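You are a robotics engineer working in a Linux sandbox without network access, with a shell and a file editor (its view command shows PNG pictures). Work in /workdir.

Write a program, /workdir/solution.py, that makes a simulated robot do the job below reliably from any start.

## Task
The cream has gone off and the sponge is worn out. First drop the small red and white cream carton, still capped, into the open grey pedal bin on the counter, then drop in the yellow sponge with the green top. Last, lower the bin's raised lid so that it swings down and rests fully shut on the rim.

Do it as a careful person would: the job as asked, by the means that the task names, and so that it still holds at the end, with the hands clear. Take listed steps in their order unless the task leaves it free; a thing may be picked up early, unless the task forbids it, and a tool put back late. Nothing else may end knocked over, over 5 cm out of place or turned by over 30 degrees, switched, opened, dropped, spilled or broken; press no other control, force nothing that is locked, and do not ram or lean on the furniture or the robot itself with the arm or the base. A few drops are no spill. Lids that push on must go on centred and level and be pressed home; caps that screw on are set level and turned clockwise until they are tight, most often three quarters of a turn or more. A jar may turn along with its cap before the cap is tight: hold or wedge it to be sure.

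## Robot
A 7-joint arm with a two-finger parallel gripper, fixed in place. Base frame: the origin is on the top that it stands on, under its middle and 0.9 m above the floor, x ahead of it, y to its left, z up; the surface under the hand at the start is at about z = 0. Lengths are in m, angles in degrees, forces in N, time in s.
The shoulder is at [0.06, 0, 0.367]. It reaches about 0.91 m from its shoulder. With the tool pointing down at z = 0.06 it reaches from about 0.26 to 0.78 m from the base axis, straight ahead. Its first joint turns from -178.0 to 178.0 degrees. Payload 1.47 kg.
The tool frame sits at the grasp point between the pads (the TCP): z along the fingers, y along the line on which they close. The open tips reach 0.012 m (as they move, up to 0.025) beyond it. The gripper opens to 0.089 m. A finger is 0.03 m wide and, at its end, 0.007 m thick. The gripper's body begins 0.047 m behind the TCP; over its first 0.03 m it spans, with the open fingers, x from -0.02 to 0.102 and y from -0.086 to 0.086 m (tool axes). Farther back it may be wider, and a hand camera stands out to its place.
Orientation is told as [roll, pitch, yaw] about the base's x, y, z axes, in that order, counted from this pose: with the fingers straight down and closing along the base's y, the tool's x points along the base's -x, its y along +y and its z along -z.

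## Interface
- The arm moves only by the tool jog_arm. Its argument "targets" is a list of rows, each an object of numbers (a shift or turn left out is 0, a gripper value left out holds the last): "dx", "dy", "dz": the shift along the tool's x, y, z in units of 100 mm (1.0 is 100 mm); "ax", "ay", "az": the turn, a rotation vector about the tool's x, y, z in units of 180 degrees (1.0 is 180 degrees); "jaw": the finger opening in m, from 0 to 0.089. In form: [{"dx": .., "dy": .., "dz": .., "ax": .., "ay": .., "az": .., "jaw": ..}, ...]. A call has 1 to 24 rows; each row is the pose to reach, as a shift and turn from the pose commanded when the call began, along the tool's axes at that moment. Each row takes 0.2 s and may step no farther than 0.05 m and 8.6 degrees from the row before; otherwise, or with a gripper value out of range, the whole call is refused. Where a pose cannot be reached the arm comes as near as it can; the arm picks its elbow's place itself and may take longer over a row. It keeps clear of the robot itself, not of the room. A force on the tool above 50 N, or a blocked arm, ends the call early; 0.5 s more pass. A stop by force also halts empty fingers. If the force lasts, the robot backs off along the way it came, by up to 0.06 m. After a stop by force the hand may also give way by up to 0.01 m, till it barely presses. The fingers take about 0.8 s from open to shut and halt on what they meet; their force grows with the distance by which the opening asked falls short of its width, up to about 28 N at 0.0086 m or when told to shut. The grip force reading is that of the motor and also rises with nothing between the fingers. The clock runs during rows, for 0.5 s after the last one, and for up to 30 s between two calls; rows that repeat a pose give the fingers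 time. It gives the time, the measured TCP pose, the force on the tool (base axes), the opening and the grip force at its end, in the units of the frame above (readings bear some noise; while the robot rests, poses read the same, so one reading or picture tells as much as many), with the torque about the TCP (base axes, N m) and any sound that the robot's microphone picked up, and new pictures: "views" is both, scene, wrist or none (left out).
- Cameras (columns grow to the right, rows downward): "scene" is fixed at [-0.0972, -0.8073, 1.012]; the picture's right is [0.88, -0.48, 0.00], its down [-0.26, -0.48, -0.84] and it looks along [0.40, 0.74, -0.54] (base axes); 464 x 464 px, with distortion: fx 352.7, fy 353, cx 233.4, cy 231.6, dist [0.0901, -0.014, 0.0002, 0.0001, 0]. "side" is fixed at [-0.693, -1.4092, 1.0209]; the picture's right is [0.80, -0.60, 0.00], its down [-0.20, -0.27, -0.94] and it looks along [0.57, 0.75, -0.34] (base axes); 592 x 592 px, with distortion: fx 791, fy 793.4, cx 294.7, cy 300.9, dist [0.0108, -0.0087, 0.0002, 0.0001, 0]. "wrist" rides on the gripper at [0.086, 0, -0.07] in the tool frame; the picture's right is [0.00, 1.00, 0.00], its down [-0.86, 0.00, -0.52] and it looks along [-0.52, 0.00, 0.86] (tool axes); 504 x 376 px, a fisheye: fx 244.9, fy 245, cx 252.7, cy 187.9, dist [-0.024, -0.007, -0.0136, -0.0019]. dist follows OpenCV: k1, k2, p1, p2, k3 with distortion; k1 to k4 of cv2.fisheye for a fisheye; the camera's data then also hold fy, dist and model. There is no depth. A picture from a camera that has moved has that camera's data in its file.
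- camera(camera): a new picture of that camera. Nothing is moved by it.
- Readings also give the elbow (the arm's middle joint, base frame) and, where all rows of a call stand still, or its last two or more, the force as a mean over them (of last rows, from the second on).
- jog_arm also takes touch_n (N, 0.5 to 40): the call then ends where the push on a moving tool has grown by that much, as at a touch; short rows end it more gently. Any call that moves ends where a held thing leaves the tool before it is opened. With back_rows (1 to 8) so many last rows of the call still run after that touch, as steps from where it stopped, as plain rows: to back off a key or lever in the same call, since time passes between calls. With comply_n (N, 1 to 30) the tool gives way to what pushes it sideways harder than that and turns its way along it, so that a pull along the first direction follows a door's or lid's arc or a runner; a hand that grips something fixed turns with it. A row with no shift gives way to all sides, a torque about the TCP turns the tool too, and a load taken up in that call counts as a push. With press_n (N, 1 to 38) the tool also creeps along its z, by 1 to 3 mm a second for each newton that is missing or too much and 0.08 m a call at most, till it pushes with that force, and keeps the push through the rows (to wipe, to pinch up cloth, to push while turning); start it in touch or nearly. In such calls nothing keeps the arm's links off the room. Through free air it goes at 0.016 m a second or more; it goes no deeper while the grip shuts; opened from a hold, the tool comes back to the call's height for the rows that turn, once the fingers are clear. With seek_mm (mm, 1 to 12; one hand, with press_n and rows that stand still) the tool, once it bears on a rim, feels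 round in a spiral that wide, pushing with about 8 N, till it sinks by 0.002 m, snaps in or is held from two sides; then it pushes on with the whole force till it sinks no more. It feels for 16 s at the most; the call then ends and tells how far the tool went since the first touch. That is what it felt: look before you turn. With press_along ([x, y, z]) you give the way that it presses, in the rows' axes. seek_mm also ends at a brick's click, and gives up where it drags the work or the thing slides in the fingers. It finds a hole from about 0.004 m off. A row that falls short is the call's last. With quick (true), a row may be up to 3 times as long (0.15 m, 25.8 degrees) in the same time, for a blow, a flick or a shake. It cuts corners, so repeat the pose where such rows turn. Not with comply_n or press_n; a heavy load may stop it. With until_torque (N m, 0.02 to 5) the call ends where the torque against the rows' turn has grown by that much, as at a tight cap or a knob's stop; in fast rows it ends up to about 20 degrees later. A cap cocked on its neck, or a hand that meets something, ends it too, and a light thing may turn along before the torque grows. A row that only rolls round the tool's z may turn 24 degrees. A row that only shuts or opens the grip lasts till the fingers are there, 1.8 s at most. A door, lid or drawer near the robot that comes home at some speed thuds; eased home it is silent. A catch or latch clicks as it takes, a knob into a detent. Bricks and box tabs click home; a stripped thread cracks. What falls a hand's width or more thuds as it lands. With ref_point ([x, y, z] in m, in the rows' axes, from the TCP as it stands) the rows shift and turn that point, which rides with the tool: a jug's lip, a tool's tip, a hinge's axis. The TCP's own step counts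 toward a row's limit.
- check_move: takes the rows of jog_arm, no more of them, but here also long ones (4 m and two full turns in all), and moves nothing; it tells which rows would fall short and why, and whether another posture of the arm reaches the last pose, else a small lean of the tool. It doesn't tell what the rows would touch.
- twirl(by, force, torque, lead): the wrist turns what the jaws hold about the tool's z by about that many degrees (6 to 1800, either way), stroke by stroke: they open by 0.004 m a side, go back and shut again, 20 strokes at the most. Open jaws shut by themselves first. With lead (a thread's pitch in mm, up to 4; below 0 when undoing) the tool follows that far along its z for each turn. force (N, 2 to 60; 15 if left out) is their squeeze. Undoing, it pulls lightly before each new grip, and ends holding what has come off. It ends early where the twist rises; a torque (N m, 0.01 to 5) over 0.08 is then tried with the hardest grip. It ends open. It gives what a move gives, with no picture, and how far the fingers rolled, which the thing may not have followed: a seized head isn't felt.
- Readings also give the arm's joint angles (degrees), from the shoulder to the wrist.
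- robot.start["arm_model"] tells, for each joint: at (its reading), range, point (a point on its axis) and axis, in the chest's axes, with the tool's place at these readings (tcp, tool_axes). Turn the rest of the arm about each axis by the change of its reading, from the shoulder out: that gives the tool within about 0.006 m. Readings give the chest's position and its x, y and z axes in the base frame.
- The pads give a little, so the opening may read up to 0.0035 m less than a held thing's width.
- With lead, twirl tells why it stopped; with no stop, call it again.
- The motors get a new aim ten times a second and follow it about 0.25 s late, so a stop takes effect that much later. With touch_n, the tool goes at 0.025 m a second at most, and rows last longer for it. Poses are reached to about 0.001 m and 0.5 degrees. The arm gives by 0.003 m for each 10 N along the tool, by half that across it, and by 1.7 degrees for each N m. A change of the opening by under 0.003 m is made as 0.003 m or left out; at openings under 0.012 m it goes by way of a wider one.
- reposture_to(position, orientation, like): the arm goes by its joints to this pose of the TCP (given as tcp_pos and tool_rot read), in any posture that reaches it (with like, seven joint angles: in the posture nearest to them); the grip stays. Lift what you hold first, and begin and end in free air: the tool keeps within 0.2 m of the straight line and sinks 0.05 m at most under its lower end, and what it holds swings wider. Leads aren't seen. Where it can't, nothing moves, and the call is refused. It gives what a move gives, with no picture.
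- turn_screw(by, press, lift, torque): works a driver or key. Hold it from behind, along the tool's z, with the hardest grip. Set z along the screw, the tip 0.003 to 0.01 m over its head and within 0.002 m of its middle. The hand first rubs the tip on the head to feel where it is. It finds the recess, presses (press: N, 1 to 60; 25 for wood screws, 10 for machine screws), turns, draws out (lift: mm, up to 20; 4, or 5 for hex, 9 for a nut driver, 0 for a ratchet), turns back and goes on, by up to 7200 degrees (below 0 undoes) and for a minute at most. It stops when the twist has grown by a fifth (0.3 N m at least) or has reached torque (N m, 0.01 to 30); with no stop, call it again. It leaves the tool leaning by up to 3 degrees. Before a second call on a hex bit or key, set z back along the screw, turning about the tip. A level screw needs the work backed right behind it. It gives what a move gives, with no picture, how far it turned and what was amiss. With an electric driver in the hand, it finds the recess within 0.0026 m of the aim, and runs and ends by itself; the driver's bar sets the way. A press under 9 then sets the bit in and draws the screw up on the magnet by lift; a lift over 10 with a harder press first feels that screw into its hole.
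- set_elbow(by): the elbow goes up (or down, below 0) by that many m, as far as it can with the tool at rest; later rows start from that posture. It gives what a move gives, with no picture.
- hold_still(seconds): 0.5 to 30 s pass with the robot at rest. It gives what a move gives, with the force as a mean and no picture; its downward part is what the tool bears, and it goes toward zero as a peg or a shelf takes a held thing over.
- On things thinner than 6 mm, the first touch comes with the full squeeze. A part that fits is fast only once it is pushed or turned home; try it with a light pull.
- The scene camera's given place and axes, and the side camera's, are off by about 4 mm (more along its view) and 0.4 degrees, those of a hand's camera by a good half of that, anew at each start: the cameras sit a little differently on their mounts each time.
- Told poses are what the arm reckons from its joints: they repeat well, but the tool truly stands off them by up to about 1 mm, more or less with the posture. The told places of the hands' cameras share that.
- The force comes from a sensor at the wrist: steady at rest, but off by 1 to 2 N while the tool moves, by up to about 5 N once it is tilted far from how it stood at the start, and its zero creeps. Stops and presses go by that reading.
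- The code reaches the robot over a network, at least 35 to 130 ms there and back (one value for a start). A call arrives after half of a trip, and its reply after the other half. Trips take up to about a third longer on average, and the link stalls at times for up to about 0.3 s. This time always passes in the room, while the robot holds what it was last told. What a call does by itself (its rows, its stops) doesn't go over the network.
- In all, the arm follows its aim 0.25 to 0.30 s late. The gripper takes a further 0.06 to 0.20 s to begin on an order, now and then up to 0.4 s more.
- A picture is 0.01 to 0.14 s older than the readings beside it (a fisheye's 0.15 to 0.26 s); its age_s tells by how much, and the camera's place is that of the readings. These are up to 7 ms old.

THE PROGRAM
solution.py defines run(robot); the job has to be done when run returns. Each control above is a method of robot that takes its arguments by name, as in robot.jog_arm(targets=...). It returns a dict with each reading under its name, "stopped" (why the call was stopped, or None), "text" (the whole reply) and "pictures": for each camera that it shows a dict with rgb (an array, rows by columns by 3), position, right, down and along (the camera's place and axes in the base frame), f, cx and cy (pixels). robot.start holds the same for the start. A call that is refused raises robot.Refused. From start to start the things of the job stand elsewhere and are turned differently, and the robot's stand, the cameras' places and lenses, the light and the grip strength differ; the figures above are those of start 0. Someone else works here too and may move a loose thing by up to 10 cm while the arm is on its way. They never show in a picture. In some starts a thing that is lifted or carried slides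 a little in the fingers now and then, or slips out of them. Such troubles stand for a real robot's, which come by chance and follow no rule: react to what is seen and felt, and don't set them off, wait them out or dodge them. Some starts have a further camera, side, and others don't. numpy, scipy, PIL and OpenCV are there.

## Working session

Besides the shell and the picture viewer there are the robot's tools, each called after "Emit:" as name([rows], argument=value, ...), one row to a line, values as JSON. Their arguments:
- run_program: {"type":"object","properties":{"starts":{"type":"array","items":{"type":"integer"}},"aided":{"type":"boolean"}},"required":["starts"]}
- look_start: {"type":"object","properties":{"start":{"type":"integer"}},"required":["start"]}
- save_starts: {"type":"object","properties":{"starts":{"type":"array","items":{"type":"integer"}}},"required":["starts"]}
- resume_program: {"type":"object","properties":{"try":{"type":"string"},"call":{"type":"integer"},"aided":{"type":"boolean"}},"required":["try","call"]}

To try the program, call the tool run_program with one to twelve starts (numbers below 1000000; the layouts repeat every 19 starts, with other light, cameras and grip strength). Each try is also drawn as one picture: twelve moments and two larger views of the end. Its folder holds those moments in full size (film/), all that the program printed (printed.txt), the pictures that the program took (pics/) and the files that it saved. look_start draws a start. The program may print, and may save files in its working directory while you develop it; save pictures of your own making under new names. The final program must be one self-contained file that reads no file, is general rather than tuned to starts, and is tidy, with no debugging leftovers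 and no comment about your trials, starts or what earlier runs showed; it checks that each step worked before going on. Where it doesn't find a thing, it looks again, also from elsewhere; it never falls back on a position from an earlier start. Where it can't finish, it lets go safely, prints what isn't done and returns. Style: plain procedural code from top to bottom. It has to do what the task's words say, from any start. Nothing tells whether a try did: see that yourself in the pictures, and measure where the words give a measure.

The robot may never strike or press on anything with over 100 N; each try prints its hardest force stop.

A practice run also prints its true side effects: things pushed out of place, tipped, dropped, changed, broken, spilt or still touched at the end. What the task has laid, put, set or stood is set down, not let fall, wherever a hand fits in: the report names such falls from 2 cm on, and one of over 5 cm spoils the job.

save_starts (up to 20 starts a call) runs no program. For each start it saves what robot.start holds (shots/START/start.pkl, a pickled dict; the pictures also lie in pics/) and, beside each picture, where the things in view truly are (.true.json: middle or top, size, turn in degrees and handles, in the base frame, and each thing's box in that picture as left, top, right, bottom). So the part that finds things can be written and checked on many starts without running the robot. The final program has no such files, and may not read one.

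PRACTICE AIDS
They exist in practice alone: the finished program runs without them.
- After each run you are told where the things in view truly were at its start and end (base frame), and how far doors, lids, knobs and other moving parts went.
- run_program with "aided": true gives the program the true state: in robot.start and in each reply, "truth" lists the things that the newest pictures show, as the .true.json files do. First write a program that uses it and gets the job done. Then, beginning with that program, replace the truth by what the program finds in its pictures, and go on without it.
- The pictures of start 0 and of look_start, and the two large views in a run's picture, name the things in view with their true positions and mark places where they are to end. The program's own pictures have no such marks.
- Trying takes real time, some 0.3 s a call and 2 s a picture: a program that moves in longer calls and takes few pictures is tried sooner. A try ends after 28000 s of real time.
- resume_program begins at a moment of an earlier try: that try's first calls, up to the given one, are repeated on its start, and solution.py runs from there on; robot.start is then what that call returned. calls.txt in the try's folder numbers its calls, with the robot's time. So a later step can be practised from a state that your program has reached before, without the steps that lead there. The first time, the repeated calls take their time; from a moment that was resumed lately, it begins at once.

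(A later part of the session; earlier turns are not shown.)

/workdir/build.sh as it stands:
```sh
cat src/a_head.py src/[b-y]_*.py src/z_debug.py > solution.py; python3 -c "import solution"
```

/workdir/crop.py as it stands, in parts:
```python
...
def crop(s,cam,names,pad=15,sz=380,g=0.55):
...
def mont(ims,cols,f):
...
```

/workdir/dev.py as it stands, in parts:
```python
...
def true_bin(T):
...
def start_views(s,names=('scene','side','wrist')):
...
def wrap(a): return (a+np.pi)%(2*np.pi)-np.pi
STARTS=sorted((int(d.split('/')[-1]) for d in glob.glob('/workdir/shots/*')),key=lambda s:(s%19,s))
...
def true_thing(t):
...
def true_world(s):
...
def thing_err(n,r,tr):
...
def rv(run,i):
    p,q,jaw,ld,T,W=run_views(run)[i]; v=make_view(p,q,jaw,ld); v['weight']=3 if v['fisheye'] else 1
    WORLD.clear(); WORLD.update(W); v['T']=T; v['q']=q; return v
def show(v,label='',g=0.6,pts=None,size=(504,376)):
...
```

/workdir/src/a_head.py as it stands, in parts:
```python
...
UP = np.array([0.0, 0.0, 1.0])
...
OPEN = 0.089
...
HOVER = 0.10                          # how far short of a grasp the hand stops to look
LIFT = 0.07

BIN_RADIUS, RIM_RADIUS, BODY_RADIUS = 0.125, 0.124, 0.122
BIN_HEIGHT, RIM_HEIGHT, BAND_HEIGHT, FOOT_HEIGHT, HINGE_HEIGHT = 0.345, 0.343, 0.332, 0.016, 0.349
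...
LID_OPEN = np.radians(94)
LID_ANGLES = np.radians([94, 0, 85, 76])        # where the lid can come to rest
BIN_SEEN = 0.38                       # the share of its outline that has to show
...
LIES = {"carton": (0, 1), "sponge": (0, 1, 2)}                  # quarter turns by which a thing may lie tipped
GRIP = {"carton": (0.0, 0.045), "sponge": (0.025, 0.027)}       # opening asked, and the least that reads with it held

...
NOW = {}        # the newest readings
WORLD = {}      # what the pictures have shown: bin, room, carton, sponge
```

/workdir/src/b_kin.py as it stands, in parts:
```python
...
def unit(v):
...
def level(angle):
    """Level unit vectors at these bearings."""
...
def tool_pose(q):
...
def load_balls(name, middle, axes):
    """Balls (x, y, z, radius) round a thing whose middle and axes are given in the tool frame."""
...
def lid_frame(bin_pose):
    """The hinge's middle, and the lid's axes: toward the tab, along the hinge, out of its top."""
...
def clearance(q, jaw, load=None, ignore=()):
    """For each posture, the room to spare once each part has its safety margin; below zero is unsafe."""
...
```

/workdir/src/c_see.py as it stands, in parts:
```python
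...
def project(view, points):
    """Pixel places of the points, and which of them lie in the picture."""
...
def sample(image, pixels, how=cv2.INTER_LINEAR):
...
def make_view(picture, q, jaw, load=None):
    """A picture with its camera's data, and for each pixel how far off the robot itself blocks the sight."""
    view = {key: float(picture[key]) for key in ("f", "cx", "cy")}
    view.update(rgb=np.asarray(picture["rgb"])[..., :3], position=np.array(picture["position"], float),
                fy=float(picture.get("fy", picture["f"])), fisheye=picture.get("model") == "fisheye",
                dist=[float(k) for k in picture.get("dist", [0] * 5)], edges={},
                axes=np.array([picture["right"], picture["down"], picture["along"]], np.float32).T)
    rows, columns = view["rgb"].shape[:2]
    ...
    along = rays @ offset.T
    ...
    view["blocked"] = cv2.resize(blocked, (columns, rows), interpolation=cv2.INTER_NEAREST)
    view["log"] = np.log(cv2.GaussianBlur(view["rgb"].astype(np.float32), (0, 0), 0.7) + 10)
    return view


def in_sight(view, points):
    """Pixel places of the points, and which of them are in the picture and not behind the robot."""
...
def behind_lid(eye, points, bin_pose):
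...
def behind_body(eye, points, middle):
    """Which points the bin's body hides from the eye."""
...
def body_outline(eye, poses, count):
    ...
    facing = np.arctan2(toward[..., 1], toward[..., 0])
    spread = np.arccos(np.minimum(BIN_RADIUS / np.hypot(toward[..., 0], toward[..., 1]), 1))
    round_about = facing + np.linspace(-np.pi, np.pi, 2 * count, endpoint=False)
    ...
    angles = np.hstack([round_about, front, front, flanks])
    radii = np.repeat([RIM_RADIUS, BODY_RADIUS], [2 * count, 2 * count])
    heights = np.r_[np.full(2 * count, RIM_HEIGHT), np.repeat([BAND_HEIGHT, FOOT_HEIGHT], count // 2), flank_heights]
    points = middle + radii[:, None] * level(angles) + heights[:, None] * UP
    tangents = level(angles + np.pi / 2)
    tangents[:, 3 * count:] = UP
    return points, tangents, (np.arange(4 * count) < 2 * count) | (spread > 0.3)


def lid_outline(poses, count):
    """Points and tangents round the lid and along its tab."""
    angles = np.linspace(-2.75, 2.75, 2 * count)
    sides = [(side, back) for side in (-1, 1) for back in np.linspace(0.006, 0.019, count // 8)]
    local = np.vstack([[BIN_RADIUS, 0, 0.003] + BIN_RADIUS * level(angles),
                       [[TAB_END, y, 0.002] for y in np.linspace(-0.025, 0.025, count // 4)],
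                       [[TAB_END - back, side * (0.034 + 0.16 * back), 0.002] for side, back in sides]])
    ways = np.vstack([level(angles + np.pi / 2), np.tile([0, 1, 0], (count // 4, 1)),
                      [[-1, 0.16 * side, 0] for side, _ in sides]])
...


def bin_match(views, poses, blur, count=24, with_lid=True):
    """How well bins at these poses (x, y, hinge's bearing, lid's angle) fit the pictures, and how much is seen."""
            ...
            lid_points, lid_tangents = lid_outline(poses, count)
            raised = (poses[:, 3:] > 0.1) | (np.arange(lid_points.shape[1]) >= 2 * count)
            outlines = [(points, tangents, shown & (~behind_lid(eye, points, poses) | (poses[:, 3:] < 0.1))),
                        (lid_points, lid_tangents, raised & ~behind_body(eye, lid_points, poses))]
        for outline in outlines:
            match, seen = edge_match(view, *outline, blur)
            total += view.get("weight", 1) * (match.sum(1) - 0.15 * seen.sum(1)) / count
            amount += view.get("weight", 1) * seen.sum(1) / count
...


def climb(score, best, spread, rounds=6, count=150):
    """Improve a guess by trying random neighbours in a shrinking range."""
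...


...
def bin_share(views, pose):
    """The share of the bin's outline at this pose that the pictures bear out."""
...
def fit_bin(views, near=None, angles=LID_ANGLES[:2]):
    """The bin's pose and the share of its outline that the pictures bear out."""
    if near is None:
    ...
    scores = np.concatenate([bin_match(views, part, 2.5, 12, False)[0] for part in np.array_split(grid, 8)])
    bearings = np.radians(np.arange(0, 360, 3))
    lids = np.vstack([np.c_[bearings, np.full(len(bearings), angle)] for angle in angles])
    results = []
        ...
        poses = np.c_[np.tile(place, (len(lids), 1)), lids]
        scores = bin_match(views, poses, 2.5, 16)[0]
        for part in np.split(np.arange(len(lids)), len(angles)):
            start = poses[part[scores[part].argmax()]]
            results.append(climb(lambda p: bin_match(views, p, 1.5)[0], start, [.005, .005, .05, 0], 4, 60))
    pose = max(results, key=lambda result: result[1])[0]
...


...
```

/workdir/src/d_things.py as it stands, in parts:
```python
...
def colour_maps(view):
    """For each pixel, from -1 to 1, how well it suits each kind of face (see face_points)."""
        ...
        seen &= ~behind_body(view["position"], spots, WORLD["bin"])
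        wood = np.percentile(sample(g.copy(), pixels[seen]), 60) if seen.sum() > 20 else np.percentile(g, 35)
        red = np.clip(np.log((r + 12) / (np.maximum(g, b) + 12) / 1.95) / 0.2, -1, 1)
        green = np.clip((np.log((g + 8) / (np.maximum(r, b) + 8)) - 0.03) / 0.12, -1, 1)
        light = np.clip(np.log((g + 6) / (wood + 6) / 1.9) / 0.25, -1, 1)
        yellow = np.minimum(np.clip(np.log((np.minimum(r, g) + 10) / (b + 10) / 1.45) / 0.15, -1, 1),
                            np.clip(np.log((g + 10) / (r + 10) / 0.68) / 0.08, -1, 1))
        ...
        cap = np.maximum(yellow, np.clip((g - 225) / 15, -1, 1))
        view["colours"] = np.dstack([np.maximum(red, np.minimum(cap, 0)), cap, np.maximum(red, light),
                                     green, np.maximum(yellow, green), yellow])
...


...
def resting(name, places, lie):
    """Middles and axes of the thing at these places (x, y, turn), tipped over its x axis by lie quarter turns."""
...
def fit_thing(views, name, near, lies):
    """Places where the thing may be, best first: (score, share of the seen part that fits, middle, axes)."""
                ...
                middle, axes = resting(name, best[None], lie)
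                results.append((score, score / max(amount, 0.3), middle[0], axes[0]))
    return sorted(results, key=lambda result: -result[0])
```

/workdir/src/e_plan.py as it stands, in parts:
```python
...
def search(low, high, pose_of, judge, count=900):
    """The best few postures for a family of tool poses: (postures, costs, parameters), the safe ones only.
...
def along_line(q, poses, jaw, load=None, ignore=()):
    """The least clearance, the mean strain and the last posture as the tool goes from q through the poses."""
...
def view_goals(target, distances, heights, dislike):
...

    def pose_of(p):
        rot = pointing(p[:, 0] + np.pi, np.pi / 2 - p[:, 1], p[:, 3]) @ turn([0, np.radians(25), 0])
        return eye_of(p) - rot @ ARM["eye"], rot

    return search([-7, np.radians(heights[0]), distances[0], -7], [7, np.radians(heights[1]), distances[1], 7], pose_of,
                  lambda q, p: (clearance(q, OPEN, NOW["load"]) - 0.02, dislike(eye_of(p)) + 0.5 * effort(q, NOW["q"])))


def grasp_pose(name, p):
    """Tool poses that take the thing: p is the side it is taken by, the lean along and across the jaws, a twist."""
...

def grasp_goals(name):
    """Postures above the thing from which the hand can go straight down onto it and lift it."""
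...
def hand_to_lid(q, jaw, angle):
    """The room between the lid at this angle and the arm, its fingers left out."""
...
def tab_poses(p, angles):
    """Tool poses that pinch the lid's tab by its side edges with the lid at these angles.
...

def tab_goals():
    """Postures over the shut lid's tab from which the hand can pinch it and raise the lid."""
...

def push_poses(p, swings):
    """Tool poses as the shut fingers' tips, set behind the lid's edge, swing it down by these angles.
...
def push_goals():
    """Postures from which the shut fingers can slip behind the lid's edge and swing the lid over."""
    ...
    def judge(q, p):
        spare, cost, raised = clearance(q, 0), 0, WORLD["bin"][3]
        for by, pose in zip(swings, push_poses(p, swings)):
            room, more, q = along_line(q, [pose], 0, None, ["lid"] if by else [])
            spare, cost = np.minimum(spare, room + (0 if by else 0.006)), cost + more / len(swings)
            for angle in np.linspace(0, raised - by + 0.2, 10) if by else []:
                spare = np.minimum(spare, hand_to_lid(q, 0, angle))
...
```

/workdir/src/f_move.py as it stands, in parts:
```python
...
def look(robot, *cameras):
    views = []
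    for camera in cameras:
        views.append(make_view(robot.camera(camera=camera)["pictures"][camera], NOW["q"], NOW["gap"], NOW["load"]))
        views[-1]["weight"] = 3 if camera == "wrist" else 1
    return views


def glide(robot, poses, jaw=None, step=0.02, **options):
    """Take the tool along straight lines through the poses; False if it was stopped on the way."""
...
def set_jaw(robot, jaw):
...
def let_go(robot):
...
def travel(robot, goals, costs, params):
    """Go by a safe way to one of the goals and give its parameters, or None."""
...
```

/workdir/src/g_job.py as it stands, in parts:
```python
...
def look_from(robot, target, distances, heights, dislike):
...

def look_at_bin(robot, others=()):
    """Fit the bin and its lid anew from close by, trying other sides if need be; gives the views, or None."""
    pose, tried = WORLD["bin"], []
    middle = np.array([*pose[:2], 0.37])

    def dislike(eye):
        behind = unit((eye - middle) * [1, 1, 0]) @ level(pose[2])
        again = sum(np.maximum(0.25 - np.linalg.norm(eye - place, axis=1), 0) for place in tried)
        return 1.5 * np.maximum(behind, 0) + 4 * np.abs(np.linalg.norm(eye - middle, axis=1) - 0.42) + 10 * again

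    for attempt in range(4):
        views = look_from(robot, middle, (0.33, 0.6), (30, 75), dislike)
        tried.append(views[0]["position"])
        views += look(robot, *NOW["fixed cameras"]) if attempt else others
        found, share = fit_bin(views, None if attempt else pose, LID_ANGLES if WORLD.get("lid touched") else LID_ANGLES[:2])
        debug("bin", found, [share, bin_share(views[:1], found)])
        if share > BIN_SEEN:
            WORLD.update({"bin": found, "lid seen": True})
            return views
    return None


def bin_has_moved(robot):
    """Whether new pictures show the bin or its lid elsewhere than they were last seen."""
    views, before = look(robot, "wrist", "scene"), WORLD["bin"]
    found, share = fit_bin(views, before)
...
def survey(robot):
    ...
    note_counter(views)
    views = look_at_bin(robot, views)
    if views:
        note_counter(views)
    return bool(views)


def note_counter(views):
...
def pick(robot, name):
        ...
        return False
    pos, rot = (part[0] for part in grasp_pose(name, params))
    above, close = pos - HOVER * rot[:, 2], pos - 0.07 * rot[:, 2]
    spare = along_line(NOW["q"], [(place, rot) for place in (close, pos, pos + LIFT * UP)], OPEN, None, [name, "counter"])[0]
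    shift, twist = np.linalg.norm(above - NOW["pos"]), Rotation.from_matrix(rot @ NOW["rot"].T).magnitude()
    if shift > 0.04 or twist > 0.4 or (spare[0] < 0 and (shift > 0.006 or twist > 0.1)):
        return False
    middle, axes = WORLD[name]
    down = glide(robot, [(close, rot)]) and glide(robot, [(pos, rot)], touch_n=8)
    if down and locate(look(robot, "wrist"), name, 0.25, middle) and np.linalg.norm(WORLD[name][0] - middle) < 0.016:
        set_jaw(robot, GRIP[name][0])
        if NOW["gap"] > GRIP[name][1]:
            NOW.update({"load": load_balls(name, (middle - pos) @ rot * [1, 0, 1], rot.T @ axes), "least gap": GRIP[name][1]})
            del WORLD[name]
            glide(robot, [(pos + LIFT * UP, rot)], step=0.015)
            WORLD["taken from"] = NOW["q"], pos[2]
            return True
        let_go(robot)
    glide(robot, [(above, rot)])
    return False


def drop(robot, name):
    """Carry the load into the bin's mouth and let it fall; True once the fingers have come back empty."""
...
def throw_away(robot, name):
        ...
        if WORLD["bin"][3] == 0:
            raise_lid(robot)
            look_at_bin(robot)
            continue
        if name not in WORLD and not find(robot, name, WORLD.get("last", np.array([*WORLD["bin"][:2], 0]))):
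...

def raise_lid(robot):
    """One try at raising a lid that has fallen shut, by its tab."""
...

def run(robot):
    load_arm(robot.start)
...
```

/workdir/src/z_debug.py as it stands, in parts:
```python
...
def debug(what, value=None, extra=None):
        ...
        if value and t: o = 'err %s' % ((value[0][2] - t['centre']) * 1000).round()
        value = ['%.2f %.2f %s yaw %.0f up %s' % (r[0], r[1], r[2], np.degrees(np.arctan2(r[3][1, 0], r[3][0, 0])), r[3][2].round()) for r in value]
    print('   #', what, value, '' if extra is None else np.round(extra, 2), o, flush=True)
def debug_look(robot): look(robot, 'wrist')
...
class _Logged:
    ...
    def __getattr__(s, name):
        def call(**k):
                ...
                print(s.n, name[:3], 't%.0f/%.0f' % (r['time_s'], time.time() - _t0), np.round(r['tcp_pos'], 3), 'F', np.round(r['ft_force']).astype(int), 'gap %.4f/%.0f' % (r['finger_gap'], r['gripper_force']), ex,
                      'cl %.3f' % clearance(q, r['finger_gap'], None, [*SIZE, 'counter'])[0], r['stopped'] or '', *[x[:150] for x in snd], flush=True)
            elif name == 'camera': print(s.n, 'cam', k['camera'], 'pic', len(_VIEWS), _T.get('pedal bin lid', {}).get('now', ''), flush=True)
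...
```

```bash
cd /workdir; cat > ed.py <<'E'
def sub(p,a,b,n=1):
    p='/workdir/src/'+p; s=open(p).read(); assert a in s,(p,a); open(p,'w').write(s.replace(a,b) if n==0 else s.replace(a,b,n))
def between(p,a,b,new):
    p='/workdir/src/'+p; s=open(p).read(); i=s.index(a); j=s.index(b,i) if b else len(s); open(p,'w').write(s[:i]+new+s[j:])
E
python3 - <<'E'
from ed import *
sub('a_head.py','BIN_RADIUS, RIM_RADIUS, BODY_RADIUS = 0.125, 0.124, 0.122','BIN_RADIUS, BODY_RADIUS, LID_RADIUS = 0.125, 0.122, 0.127')
sub('a_head.py','(0.025, 0.027)}       #','(0.025, 0.0262)}      #')
p='c_see.py'
sub(p,'''    radii = np.repeat([RIM_RADIUS, BODY_RADIUS], [2 * count, 2 * count])
''','')
sub(p,'radii[:, None] * level(angles)','BODY_RADIUS * level(angles)')
sub(p,'(np.arange(4 * count) < 2 * count) | (spread > 0.3)','(np.arange(4 * count) < 2 * count) | (spread > 0.35)')
sub(p,'spread = np.arccos(np.minimum(BIN_RADIUS /','spread = np.arccos(np.minimum(LID_RADIUS /')
sub(p,'[BIN_RADIUS, 0, 0.003] + BIN_RADIUS * level(angles)','[BIN_RADIUS, 0, 0.002] + LID_RADIUS * level(angles)')
between(p,'            raised = (poses','        for outline in outlines','''            covered = np.where(poses[:, 3:] > 0, behind_lid(eye, points, poses), np.arange(4 * count) < 2 * count)
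            outlines = [(points, tangents, shown & ~covered),
                        (lid_points, lid_tangents, ~behind_body(eye, lid_points, poses))]
''')
between(p,'def climb','def climb','''def bin_score(views, poses, blur, count=24):
    """The fit of the outline and of the bin's top, which is dark where it is open and light where the lid is seen."""
    score = bin_match(views, poses, blur, count)[0]
    points = np.c_[poses[:, :2], np.full(len(poses), BIN_HEIGHT)][:, None] + 0.06 * level(np.arange(8) * np.pi / 4)
    for view in views:
        pixels, seen = in_sight(view, points)
        tone = np.clip((sample(view["log"], pixels)[..., 1] - view["dim"]) / 0.4, -1, 1)
        lid = (poses[:, 3:] == 0) | behind_lid(view["position"], points, poses)
        if view["position"][2] > BIN_HEIGHT + 0.08:
            score += 0.5 * view["weight"] * (np.where(lid, tone, -tone) * seen).mean(1)
    return score


''')
sub(p,'''    view["log"] = np.log(cv2.GaussianBlur(view["rgb"].astype(np.float32), (0, 0), 0.7) + 10)
''','''    view["log"] = np.log(cv2.GaussianBlur(view["rgb"].astype(np.float32), (0, 0), 0.7) + 10)
    view["dim"] = np.log(0.28 * np.percentile(view["rgb"][..., 1], 85) + 10)
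    view["weight"] = 3 if np.linalg.norm(view["position"] - tool_pose(q)[0]) < 0.15 else 1
''')
sub(p,'view.get("weight", 1)','view["weight"]',0)
sub(p,'''    """The bin's pose and the share of its outline that the pictures bear out."""''','''    """The bin's pose and its share; near is a place, or a whole pose, from which it hasn't gone far."""''')
sub(p,'''    bearings = np.radians(np.arange(0, 360, 3))
''','''    bearings = np.radians(np.arange(0, 360, 3)) if np.size(near) < 3 else near[2] + np.radians(np.arange(-36, 37, 3))
''')
sub(p,'scores = bin_match(views, poses, 2.5, 16)[0]','scores = bin_score(views, poses, 2.5, 16)')
sub(p,'bin_match(views, p, 1.5)[0], start','bin_score(views, p, 1.5), start')
sub('f_move.py','''    views = []
    for camera in cameras:
        views.append(make_view(robot.camera(camera=camera)["pictures"][camera], NOW["q"], NOW["gap"], NOW["load"]))
        views[-1]["weight"] = 3 if camera == "wrist" else 1
    return views
''','''    return [make_view(robot.camera(camera=name)["pictures"][name], NOW["q"], NOW["gap"], NOW["load"]) for name in cameras]
''')
p='d_things.py'
sub(p,'''        wood = np.percentile(sample(g.copy(), pixels[seen]), 60) if seen.sum() > 20 else np.percentile(g, 35)
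''','''        wood = np.percentile(sample(rgb, pixels[seen]), 60, axis=0) if seen.sum() > 20 else np.percentile(rgb, 35, (0, 1))
''')
sub(p,'''        light = np.clip(np.log((g + 6) / (wood + 6) / 1.9) / 0.25, -1, 1)
''','''        light = np.clip(np.log((g + 6) / (wood[1] + 6) / 1.9) / 0.25, -1, 1)
        shaded = np.clip(np.log((g + 6) / (r + 6) * (wood[0] + 6) / (wood[1] + 6) / 1.15) / 0.15, -1, 0.2)
''')
sub(p,'cap, np.maximum(red, light),','cap, np.maximum.reduce([red, light, shaded]),')
sub(p,'results.append((score, score','results.append((score * (0.8 if lie else 1), score')
p='e_plan.py'
between(p,'def tab_goals','def push_poses','''def tab_goals(angles):
    """Postures from which the hand can pinch the tab and take the lid through these angles."""
    def pose_of(p):
        pos, rot = tab_poses(p, angles[:1])[0]
        return pos - 0.06 * rot[:, :, 2], rot

    def judge(q, p):
        spare, cost = clearance(q, OPEN), 0
        for angle, pose in zip(angles, tab_poses(p, angles)):
            room, more, q = along_line(q, [pose], OPEN, None, ["lid"])
            spare, cost = np.minimum.reduce([spare, room + 0.008, hand_to_lid(q, OPEN, angle)]), cost + more / len(angles)
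        away = along_line(q, [(pose[0] - 0.06 * pose[1][:, :, 2], pose[1])], OPEN, None, ["lid"])[0]
        return np.minimum(spare, away), cost + 0.7 * (p[:, 1] + LID_OPEN - p[:, 2])

    return search([-1, -1.6, -1.6], [1, 0.3, 1.2], pose_of, judge, 1500)


''')
sub(p,'''        for by, pose in zip(swings, push_poses(p, swings)):
            room, more, q = along_line(q, [pose], 0, None, ["lid"] if by else [])
            spare, cost = np.minimum(spare, room + (0 if by else 0.006)), cost + more / len(swings)
''','''        for by, (pos, rot) in zip(swings, push_poses(p, swings)):
            poses = [(pos - short * rot[:, :, 2], rot) for short in ([0] if by else [0.035, 0.012, 0])]
            room, more, q = along_line(q, poses, 0, None, ["lid"] if by else [])
            spare, cost = np.minimum(spare, room), cost + more / len(swings)
''')
sub(p,'''    def pose_of(p):
        pos, rot = grasp_pose(name, p)
        return pos - HOVER * rot[:, :, 2], rot

    def judge(q, p):
        pos, rot = grasp_pose(name, p)
        poses = [(pos + shift, rot) for shift in (-HOVER / 2 * rot[:, :, 2], 0, LIFT * UP)]
''','''    def pose_of(p):
        pos, rot = grasp_pose(name, p)
        return pos - hover(name) * rot[:, :, 2], rot

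    def judge(q, p):
        pos, rot = grasp_pose(name, p)
        poses = [(pos + shift, rot) for shift in (-hover(name) / 2 * rot[:, :, 2], 0, LIFT * UP)]
''')
sub(p,'def grasp_goals','''def hover(name):
    """How far short of the grasp the hand stops to look: over a lying carton, far enough to clear an upright one."""
    return HOVER + (0.05 if name == "carton" and WORLD[name][1][2, 2] < 0.5 else 0)


def grasp_goals''')
p='g_job.py'
between(p,'def look_at_bin','def bin_has_moved','''def look_at_bin(robot, others=()):
    """Fit the bin and its lid anew from close by, trying other sides if need be; False if it doesn't show."""
    pose, tried = WORLD["bin"], []
    middle = np.array([*pose[:2], 0.37])

    def dislike(eye):
        way = unit(eye - middle)
        again = sum(np.maximum(0.25 - np.linalg.norm(eye - place, axis=1), 0) for place in tried)
        return (1.5 * np.maximum(way @ level(pose[2]), 0) + 3 * np.maximum(way[:, 2] - 0.8, 0) + 10 * again
                + 4 * np.abs(np.linalg.norm(eye - middle, axis=1) - 0.42))

    for attempt in range(4):
        views = look_from(robot, middle, (0.33, 0.6), (30, 75), dislike)
        tried.append(views[0]["position"])
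        views += look(robot, *NOW["fixed cameras"]) if attempt else others
        near = None if attempt else pose if "bin views" in WORLD else pose[:2]
        found, share = fit_bin(views, near, LID_ANGLES if WORLD.get("lid touched") else LID_ANGLES[:2])
        debug("bin", found, [share, bin_share(views[:1], found)])
        if share > BIN_SEEN:
            WORLD.update({"bin": found, "lid seen": True, "bin views": views})
            return True
    return False


''')
sub(p,'''    views = look_at_bin(robot, views)
    if views:
        note_counter(views)
    return bool(views)
''','''    if not look_at_bin(robot, views):
        return False
    note_counter(WORLD["bin views"])
    return True
''')
between(p,'    pos, rot = (part[0] for part in grasp_pose','def drop(','''    pos, rot = (part[0] for part in grasp_pose(name, params))
    above, close = pos - hover(name) * rot[:, 2], pos - 0.07 * rot[:, 2]
    spare = along_line(NOW["q"], [(place, rot) for place in (close, pos, pos + LIFT * UP)], OPEN, None, [name, "counter"])[0]
    shift, twist = np.linalg.norm(above - NOW["pos"]), Rotation.from_matrix(rot @ NOW["rot"].T).magnitude()
    if shift > 0.04 or twist > 0.4 or (spare[0] < 0 and (shift > 0.006 or twist > 0.1)):
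        return False
    if glide(robot, [(close, rot)]) and glide(robot, [(pos, rot)], touch_n=8):
        set_jaw(robot, GRIP[name][0])
        if NOW["gap"] > GRIP[name][1]:
            middle, axes = WORLD.pop(name)
            NOW.update({"load": load_balls(name, (middle - pos) @ rot, rot.T @ axes), "least gap": GRIP[name][1]})
            glide(robot, [(pos + LIFT * UP, rot)], step=0.015)
            WORLD["taken from"] = NOW["q"], pos[2]
            return True
        let_go(robot)
    glide(robot, [(above, rot)])
    return False


''')
sub(p,'''            raise_lid(robot)
            look_at_bin(robot)
''','''            swing_lid(robot, LID_OPEN - 0.02, tab_goals(np.linspace(0, LID_OPEN, 6)))
            look_at_bin(robot)
''')
between(p,'def raise_lid','def run(','''def swing_lid(robot, end, goals):
    """One try at taking the lid by its tab and leading it to that angle."""
    set_jaw(robot, OPEN)
    params = travel(robot, *goals)
    if params is None:
        return
    views = look(robot, "wrist")
    pose = climb(lambda p: bin_match(views + WORLD["bin views"], p, 1.5)[0], WORLD["bin"], [.006, .006, .04, 0])[0]
    pose = climb(lambda p: bin_match(views, p, 1.5, 40)[0] - ((p - pose)[:, :2] ** 2).sum(1) / 0.01 ** 2, pose, [.003, .003, 0, 0])[0]
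    debug("bin", pose, bin_share(views, pose))
    if bin_share(views, pose) < 0.25:
        return
    WORLD.update({"bin": pose, "lid touched": True})
    poses = [(pos[0], rot[0]) for pos, rot in tab_poses(params, np.linspace(pose[3], end, 13))]
    pos, rot = poses[0]
    if np.linalg.norm(pos - 0.06 * rot[:, 2] - NOW["pos"]) > 0.025:
        return
    if glide(robot, [(pos - 0.04 * rot[:, 2], rot)]) and glide(robot, poses[:1], touch_n=3):
        debug_look(robot)
        set_jaw(robot, 0.06)
        if NOW["gap"] > 0.064 and glide(robot, poses[1:], step=0.012) and end > pose[3]:
            WORLD["bin"] = np.array([*pose[:3], LID_OPEN])
        set_jaw(robot, OPEN)
    glide(robot, [(NOW["pos"] - 0.06 * NOW["rot"][:, 2], NOW["rot"])])


def push_lid(robot, goals):
    """One try at swinging the lid past its balance with the fingertips; the hand then goes back the way it came."""
    set_jaw(robot, 0)
    params = travel(robot, *goals)
    if bin_has_moved(robot) or params is None:
        return
    start = NOW["pos"], NOW["rot"]
    poses = [(pos[0], rot[0]) for pos, rot in push_poses(params, np.radians(np.arange(0, 43, 7)))]
    if glide(robot, poses[:1], touch_n=3) and glide(robot, poses[1:], step=0.01):
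        glide(robot, poses[::-2], step=0.03)
    glide(robot, [start], step=0.03)
    WORLD["lid touched"] = True


def shut_lid(robot):
    """Nudge the lid over, or lead it down by its tab where there is no room behind it, till it is seen to be shut."""
    handicap = 1.0
    for attempt in range(6):
        seen = look_at_bin(robot, look(robot, "scene"))
        if seen and WORLD["bin"][3] == 0:
            return True
        if seen and attempt < 5:
            pushes, pinches = push_goals(), tab_goals(np.linspace(WORLD["bin"][3], 0, 6))
            debug("costs", [pushes[1].min(initial=99), pinches[1].min(initial=99)])
            if pushes[1].min(initial=99) < pinches[1].min(initial=99) + handicap:
                push_lid(robot, pushes)
                handicap -= 2
            else:
                swing_lid(robot, 0.02, pinches)
                handicap += 2
    return False


''')
p='z_debug.py'
sub(p,"r['stopped'] or '', *[x[:150] for x in snd]","(r['stopped'] or '')[:70], *[x[:70] for x in snd if x != r['stopped'] and 'allow' not in x]")
sub(p,"""        value = ['%.2f""","""        if value and t: o += ' yaw %s' % t.get('yaw', '')
        value = ['%.2f""")
E
sed -i "s/; v\['weight'\]=3 if v\['fisheye'\] else 1//" dev.py; sh build.sh
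cat > t3.py <<'E'
from dev import *
k=int(sys.argv[1])
def err(p,tb): return '%s %.0f L%.0f/%.0f'%(((p-tb)[:2]*1000).round(),np.degrees(wrap(p[2]-tb[2])),np.degrees(p[3]),np.degrees(tb[3]))
if k==0:
  for run,sets in (('006_start2',[(3,0,1,2),(22,23),(27,28),(31,30),(32,33),(35,34),(36,37),(39,38),(40,41),(43,42)]),('006_start16',[(6,7),(8,),(14,15),(19,20),(23,22),(24,25),(27,26),(28,29),(32,33)]),('006_start9',[(2,0,1),(4,),(6,),(8,)])):
    for ids in sets:
        vs=[rv(run,i) for i in ids]; tb=true_bin(vs[0]['T']); t=time.time(); p,sh=fit_bin(vs,tb+[.01,.01,.1,0],LID_ANGLES); t=time.time()-t
        p2,sh2=fit_bin(vs,tb[:2]); print(run,ids,err(p,tb),'%.2f %.1fs'%(sh,t),'|',err(p2,tb),'%.2f'%sh2,flush=True)
  for i in (3,5,7,9):
    views=[rv('006_start9',i)]; old=[rv('006_start9',i-1)]; tb=true_bin(views[0]['T']); b=fit_bin(old,tb)[0]
    pose = climb(lambda p: bin_match(views + old, p, 1.5)[0], b, [.006, .006, .04, 0])[0]; e=err(pose,tb)
    pose = climb(lambda p: bin_match(views, p, 1.5, 40)[0] - ((p - pose)[:, :2] ** 2).sum(1) / 0.01 ** 2, pose, [.003, .003, 0, 0])[0]
    tab=lambda p:(lambda h,a:h+a[:,0]*.265)(*lid_frame(p))
    print(err(b,tb),e,err(pose,tb),bin_share(views,pose),((tab(pose)-tab(tb))@lid_frame(tb)[1]*1000).round())
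  for run,ids in (('006_start2',(4,6,7,9,10,12,14,17,19,20)),('006_start16',(4,12))):
    for i in ids:
        v=rv(run,i); t=v['T']['heavy cream carton']; r=fit_thing([v],'carton',np.array(t['centre']),(0,)); r1=fit_thing([v],'carton',np.array(t['centre']),(1,))
        m,a=resting('carton',true_thing(t)[None],0); print(i,thing_err('carton',r[0],(m[0],a[0])),np.round(r1[0][:2],2))
else:
  for s in STARTS:
    V=start_views(s); true_world(s); W=dict(WORLD); o=[]
    V=[v for v in V if v['rgb'].shape[0]!=592]
    p,sh=fit_bin(V); o.append('bin %s sh %.2f'%(err(p,W['bin']),sh))
    for n in ['carton']:
        r=fit_thing(V,n,None,[0])
        if n in W and r: o.append(n+thing_err(n,r[0],W[n]))
        r=fit_thing(V,n,None,LIES[n][1:]); 
        if r: o.append('lie %.2f %.2f'%r[0][:2])
    print(s,len(V),' | '.join(o),flush=True)
E
export OMP_NUM_THREADS=1 OPENBLAS_NUM_THREADS=1; (timeout 500 python3 t3.py 0 > o0.txt 2>&1 & timeout 500 python3 t3.py 1 > o1.txt 2>&1; wait); cat o0.txt o1.txt
```

```text
006_start2 (3, 0, 1, 2) [ 1. -3.] -1 L94/94 0.66 2.4s | [ 1. -3.] -1 L94/94 0.66
006_start2 (22, 23) [ 1. -2.] -0 L94/94 0.68 1.1s | [ 1. -2.] -0 L94/94 0.68
006_start2 (27, 28) [1. 1.] 0 L94/94 0.66 1.0s | [1. 1.] 0 L94/94 0.65
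006_start2 (31, 30) [ 7. -4.] -1 L94/94 0.75 1.0s | [ 7. -4.] -1 L94/94 0.75
006_start2 (32, 33) [ 6. -4.] -3 L94/94 0.48 1.0s | [ 6. -5.] -1 L94/94 0.49
006_start2 (35, 34) [ 8. -2.] -6 L0/-0 0.78 1.2s | [ 8. -2.] -1 L0/-0 0.86
006_start2 (36, 37) [6. 3.] 0 L0/-0 0.69 1.1s | [6. 3.] -135 L0/-0 0.67
006_start2 (39, 38) [4. 1.] 0 L0/-0 0.77 1.3s | [3. 1.] -117 L0/-0 0.82
006_start2 (40, 41) [7. 3.] 0 L0/-0 0.80 1.3s | [7. 3.] -7 L0/-0 0.78
006_start2 (43, 42) [5. 3.] -1 L0/-0 0.85 1.1s | [5. 4.] -1 L0/-0 0.85
006_start16 (6, 7) [ 2. -4.] -2 L94/94 0.58 1.2s | [ 2. -4.] 13 L94/94 0.58
006_start16 (8,) [-1. -1.] -1 L94/94 0.74 0.4s | [-0. -1.] -1 L94/94 0.74
006_start16 (14, 15) [ 3. -2.] -2 L94/94 0.57 0.9s | [ 3. -2.] -2 L94/94 0.57
006_start16 (19, 20) [3. 1.] -1 L94/94 0.63 1.0s | [3. 1.] -1 L94/94 0.63
006_start16 (23, 22) [3. 7.] -0 L94/94 0.62 1.0s | [2. 7.] -0 L94/94 0.62
006_start16 (24, 25) [-2.  0.] 3 L94/94 0.68 1.0s | [-2.  0.] 3 L94/94 0.68
006_start16 (27, 26) [1. 1.] 1 L94/94 0.73 0.9s | [1. 1.] 0 L94/94 0.73
006_start16 (28, 29) [2. 4.] 0 L94/94 0.62 1.0s | [2. 4.] 0 L94/94 0.62
006_start16 (32, 33) [-7.  2.] 0 L94/94 0.67 0.9s | [-7.  2.] 0 L94/94 0.67
006_start9 (2, 0, 1) [-3. -5.] -1 L0/-0 0.53 1.3s | [-3. -5.] -1 L0/-0 0.53
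006_start9 (4,) [-10.   1.] -0 L0/-0 0.81 0.4s | [-10.   1.] -0 L0/-0 0.81
006_start9 (6,) [-7. -1.] -0 L0/-0 0.82 0.5s | [-7. -1.] -76 L0/-0 0.80
006_start9 (8,) [-10.  -2.] -0 L0/-0 0.82 0.5s | [-10.  -1.] -0 L0/-0 0.82
[ 6. -3.] -1 L0/-0 [ 6. -3.] 1 L0/-0 [-2. -2.] 1 L0/-0 0.7184376632958128 [-0. -1.  0.]
[-11.   1.] -0 L0/-0 [-11.   0.] 0 L0/-0 [-5. -3.] 0 L0/-0 0.8173460413198003 [-1. -5.  0.]
[-8. -1.] -0 L0/-0 [-4. -2.] -0 L0/-0 [-3. -2.] -0 L0/-0 0.8819987614949545 [-0. -4.  0.]
[-10.  -1.] -1 L0/-0 [-7. -3.] 0 L0/-0 [-4. -3.] 0 L0/-0 0.7528974189132941 [-0. -4.  0.]
4 [5. 2. 0.]    0 sc 4.43 sh 0.84 [1.9 0.7]
6 [ 2. -0.  0.]  -17 sc 4.80 sh 0.57 [1.69 0.44]
7 [6. 2. 0.]    1 sc 4.00 sh 0.76 [1.89 0.69]
9 [2. 1. 0.]    1 sc 6.57 sh 0.75 [1.82 0.5 ]
10 [ 2. -0.  0.]    0 sc 3.84 sh 0.73 [1.1  0.41]
12 [ 2. -1.  0.]   -1 sc 3.66 sh 0.69 [1.15 0.42]
14 [3. 1. 0.]    0 sc 5.13 sh 0.97 [1.51 0.55]
17 [2. 1. 0.]   -0 sc 4.20 sh 0.82 [2.6  0.98]
19 [-1.  6.  0.]   -6 sc 6.09 sh 0.75 [3.66 0.96]
20 [ 1. -2.  0.]    2 sc 5.12 sh 0.96 [1.71 0.62]
4 [ 3. -2.  0.]   -1 sc 4.87 sh 0.94 [2.44 0.92]
12 [ 3. -3.  0.]    0 sc 4.99 sh 0.96 [2.49 0.93]
0 2 bin [-3.  3.] 2 L94/94 sh 0.62 | carton[1. 1. 0.]   -0 sc 1.54 sh 0.56 | lie 0.70 0.38
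19 2 bin [-4.  4.] 1 L94/94 sh 0.54 | carton[1. 4. 0.]   -2 sc 1.84 sh 0.66 | lie 0.60 0.33
1 2 bin [-9. -2.] -1 L94/94 sh 0.70 | carton[-11.  -3.   0.]   -2 sc 2.09 sh 0.67 | lie 1.26 0.67
20 2 bin [-1. -3.] -47 L94/94 sh 0.67 | carton[-2. -0.  0.]   -2 sc 1.41 sh 0.47 | lie 1.19 0.58
2 2 bin [-4. -2.] 1 L94/94 sh 0.71 | carton[-2. -0.  0.]    1 sc 2.40 sh 0.78 | lie 0.88 0.43
21 2 bin [-5. -4.] -2 L94/94 sh 0.66 | carton[-2.  3.  0.]   -1 sc 1.89 sh 0.71 | lie 0.71 0.42
3 2 bin [ 3. -1.] -2 L94/94 sh 0.67 | carton[-3. -4.  0.]   -4 sc 2.17 sh 0.71 | lie 1.17 0.61
22 2 bin [-4. -7.] -1 L94/94 sh 0.71 | carton[-2. -6.  0.]    3 sc 1.77 sh 0.58 | lie 1.44 0.78
4 2 bin [-3.  6.] 0 L94/94 sh 0.56 | carton[-3.  2.  0.]   18 sc 0.51 sh 0.28 | lie -0.22 -0.17
23 2 bin [0. 8.] -0 L94/94 sh 0.71 | carton[-1.  3.  0.]   -0 sc 0.64 sh 0.45 | lie -0.04 -0.04
42 2 bin [6. 1.] 0 L94/94 sh 0.80 | carton[ 5. -5.  0.]    2 sc 0.52 sh 0.40 | lie 0.15 0.17
5 2 bin [-1. -2.] -1 L94/94 sh 0.69 | carton[-7. -8.  0.]   -1 sc 1.48 sh 0.82 | lie 0.56 0.47
24 2 bin [3. 1.] -0 L94/94 sh 0.75 | carton[ 0. -3.  0.]    3 sc 1.20 sh 0.86 | lie 0.45 0.48
6 2 bin [-6. -4.] 2 L94/94 sh 0.79 | carton[-5. -4.  0.]    0 sc 2.10 sh 0.87 | lie 0.81 0.53
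25 2 bin [-3. -9.] 0 L94/94 sh 0.68 | carton[ 0. -7.  0.]    3 sc 2.10 sh 0.82 | lie 0.94 0.60
7 2 bin [-7.  5.] 0 L94/94 sh 0.79 | carton[-13. -14.   0.]  -42 sc 0.75 sh 0.43 | lie 1.08 0.74
26 2 bin [-2. -8.] -1 L94/94 sh 0.80 | carton[-5. -4.  0.]   26 sc 1.00 sh 0.51 | lie 0.95 0.69
8 2 bin [-4.  2.] -2 L94/94 sh 0.64 | carton[1. 3. 0.]   -2 sc 2.03 sh 0.65 | lie 0.76 0.37
27 2 bin [-5.  3.] 1 L94/94 sh 0.61 | carton[-1.  4.  0.]   -6 sc 1.34 sh 0.48 | lie 0.60 0.32
9 2 bin [-4. -5.] -0 L0/-0 sh 0.77 | carton[-1. -5.  0.]   -2 sc 2.10 sh 0.72 | lie 0.66 0.34
28 2 bin [-3. -3.] 141 L0/-0 sh 0.70 | carton[0. 0. 0.]    0 sc 2.09 sh 0.73 | lie 0.67 0.36
47 2 bin [-0.  5.] -0 L0/-0 sh 0.78 | carton[ 1. -0.  0.]    2 sc 1.84 sh 0.60 | lie 0.43 0.22
10 2 bin [1. 4.] 0 L94/94 sh 0.68 | carton[ 4. -0.  0.]    2 sc 1.83 sh 0.69 | lie 0.93 0.53
29 2 bin [1. 5.] 0 L94/94 sh 0.71 | carton[2. 1. 0.]    5 sc 1.92 sh 0.72 | lie 0.69 0.40
11 2 bin [-7.  1.] -1 L94/94 sh 0.67 | carton[-3.  5.  0.]   -1 sc 1.81 sh 0.82 | lie 0.83 0.56
30 2 bin [3. 8.] -1 L94/94 sh 0.68 | carton[ 9. 10.  0.]    3 sc 1.57 sh 0.65 | lie 0.46 0.28
12 2 bin [-2. -4.] -0 L94/94 sh 0.61 | carton[ 1. -4.  0.]    1 sc 2.17 sh 0.70 | lie 0.71 0.35
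31 2 bin [-1. -2.] -1 L94/94 sh 0.69 | carton[ 1. -4.  0.]   -3 sc 2.56 sh 0.89 | lie 0.95 0.51
13 2 bin [-3.  6.] 1 L94/94 sh 0.76 | carton[-5.  3.  0.]   -1 sc 2.29 sh 0.70 | lie 0.73 0.34
32 2 bin [-3. -2.] 1 L94/94 sh 0.82 | carton[-4.  1.  0.]    1 sc 2.48 sh 0.77 | lie 0.78 0.37
14 2 bin [-5.  5.] 0 L94/94 sh 0.48 | carton[-2. -5.  0.]   11 sc 1.40 sh 0.65 | lie 0.95 0.64
33 2 bin [-5.  2.] 1 L94/94 sh 0.59 | carton[-2.  1.  0.]    2 sc 2.04 sh 0.75 | lie 0.96 0.52
15 2 bin [ -3. -11.] -1 L94/94 sh 0.75 | carton[-4. -8.  0.]   10 sc 2.18 sh 0.74 | lie 0.51 0.26
34 2 bin [0. 8.] 0 L94/94 sh 0.64 | carton[ 0. -1.  0.]    1 sc 1.95 sh 0.67 | lie 1.06 0.56
16 2 bin [-4. -6.] -1 L94/94 sh 0.69 | carton[-4. -8.  0.]    1 sc 2.55 sh 0.89 | lie 1.00 0.54
35 2 bin [-3.  3.] 2 L94/94 sh 0.64 | carton[-2. -3.  0.]   -0 sc 2.31 sh 0.80 | lie 0.87 0.45
17 2 bin [ 0. -1.] 1 L94/94 sh 0.88 | carton[-7.  4.  0.]   -2 sc 1.04 sh 0.71 | lie 1.00 0.94
36 2 bin [-10.   2.] 2 L94/94 sh 0.82 | carton[-11.  -5.   0.]   -7 sc 0.50 sh 0.35 | lie 0.95 0.75
18 2 bin [-4.  8.] -0 L94/94 sh 0.70 | carton[-5.  2.  0.]   -8 sc 1.95 sh 0.72 | lie 0.84 0.46
37 2 bin [11.  5.] 0 L94/94 sh 0.60 | carton[-1. -5.  0.]   -3 sc 1.58 sh 0.52 | lie 0.49 0.24
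```

```bash
cd /workdir; python3 - <<'E'
from ed import *
p='c_see.py'
sub(p,'np.linspace(-2.75, 2.75, 2 * count)','np.linspace(-3.05, 3.05, 2 * count)')
sub(p,'count // 8)]','count // 4)]')
sub(p,'0.025, count // 4)]','0.025, count // 2)]')
sub(p,'(count // 4, 1))','(count // 2, 1))')
sub('g_job.py','pose if "bin views" in WORLD else pose[:2]','pose if "bin views" in WORLD and pose[3] > 0 else pose[:2]')
E
cat > t3.py <<'E'
from dev import *
def err(p,tb): return '%s %.0f L%.0f/%.0f'%(((p-tb)[:2]*1000).round(),np.degrees(wrap(p[2]-tb[2])),np.degrees(p[3]),np.degrees(tb[3]))
for run,sets in (('006_start2',[(35,34),(36,37),(39,38),(40,41),(43,42)]),('006_start9',[(2,0,1),(0,1),(4,),(6,),(8,)])):
    for ids in sets:
        vs=[rv(run,i) for i in ids]; tb=true_bin(vs[0]['T'])
        p2,sh2=fit_bin(vs,tb[:2]); print(run,ids,err(p2,tb),'%.2f'%sh2,flush=True)
for s in (28,47,20):
    V=start_views(s); true_world(s); p,sh=fit_bin(V[:2]);p2,sh2=fit_bin(V); print(s,err(p,WORLD['bin']),sh,err(p2,WORLD['bin']))
ims=[]
for s in (7,36,17,4):
    V=start_views(s); true_world(s); m=WORLD['carton'][0]
    for v in V:
        px,ok=project(v,m[None]); u=px[0].astype(int); h=45
        a=Image.fromarray(v['rgb']).crop((u[0]-h,u[1]-h,u[0]+h,u[1]+h)).resize((270,270),Image.BICUBIC)
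        c=colour_maps(v); b=Image.fromarray(((c[...,[0,1,2]]+1)*127).astype('uint8')).crop((u[0]-h,u[1]-h,u[0]+h,u[1]+h)).resize((270,270))
        ims+=[a,b]
    ims+=[Image.new('RGB',(270,270))]*(6-2*len(V))
mont(ims,6,'pics/c.png')
E
OMP_NUM_THREADS=1 timeout 300 python3 t3.py
```

```text
006_start2 (35, 34) [ 8. -2.] -0 L0/-0 0.85
006_start2 (36, 37) [6. 3.] -0 L0/-0 0.66
006_start2 (39, 38) [3. 0.] 1 L0/-0 0.77
006_start2 (40, 41) [7. 4.] -9 L0/-0 0.71
006_start2 (43, 42) [5. 3.] -1 L0/-0 0.85
006_start9 (2, 0, 1) [-3. -6.] -0 L0/-0 0.54
006_start9 (0, 1) [-4. -6.] -0 L0/-0 0.80
006_start9 (4,) [-11.  -0.] -0 L0/-0 0.84
006_start9 (6,) [-7. -1.] -0 L0/-0 0.86
006_start9 (8,) [-10.  -2.] -0 L0/-0 0.85
28 [-3. -4.] 0 L0/-0 0.7222491030661475 [-2. -4.] 0 L0/-0
47 [-0.  5.] -0 L0/-0 0.7897637579447169 [-1.  4.] 0 L0/-0
20 [-1. -3.] -45 L94/94 0.6787324694844036 [-1.  0.] -1 L94/94
```

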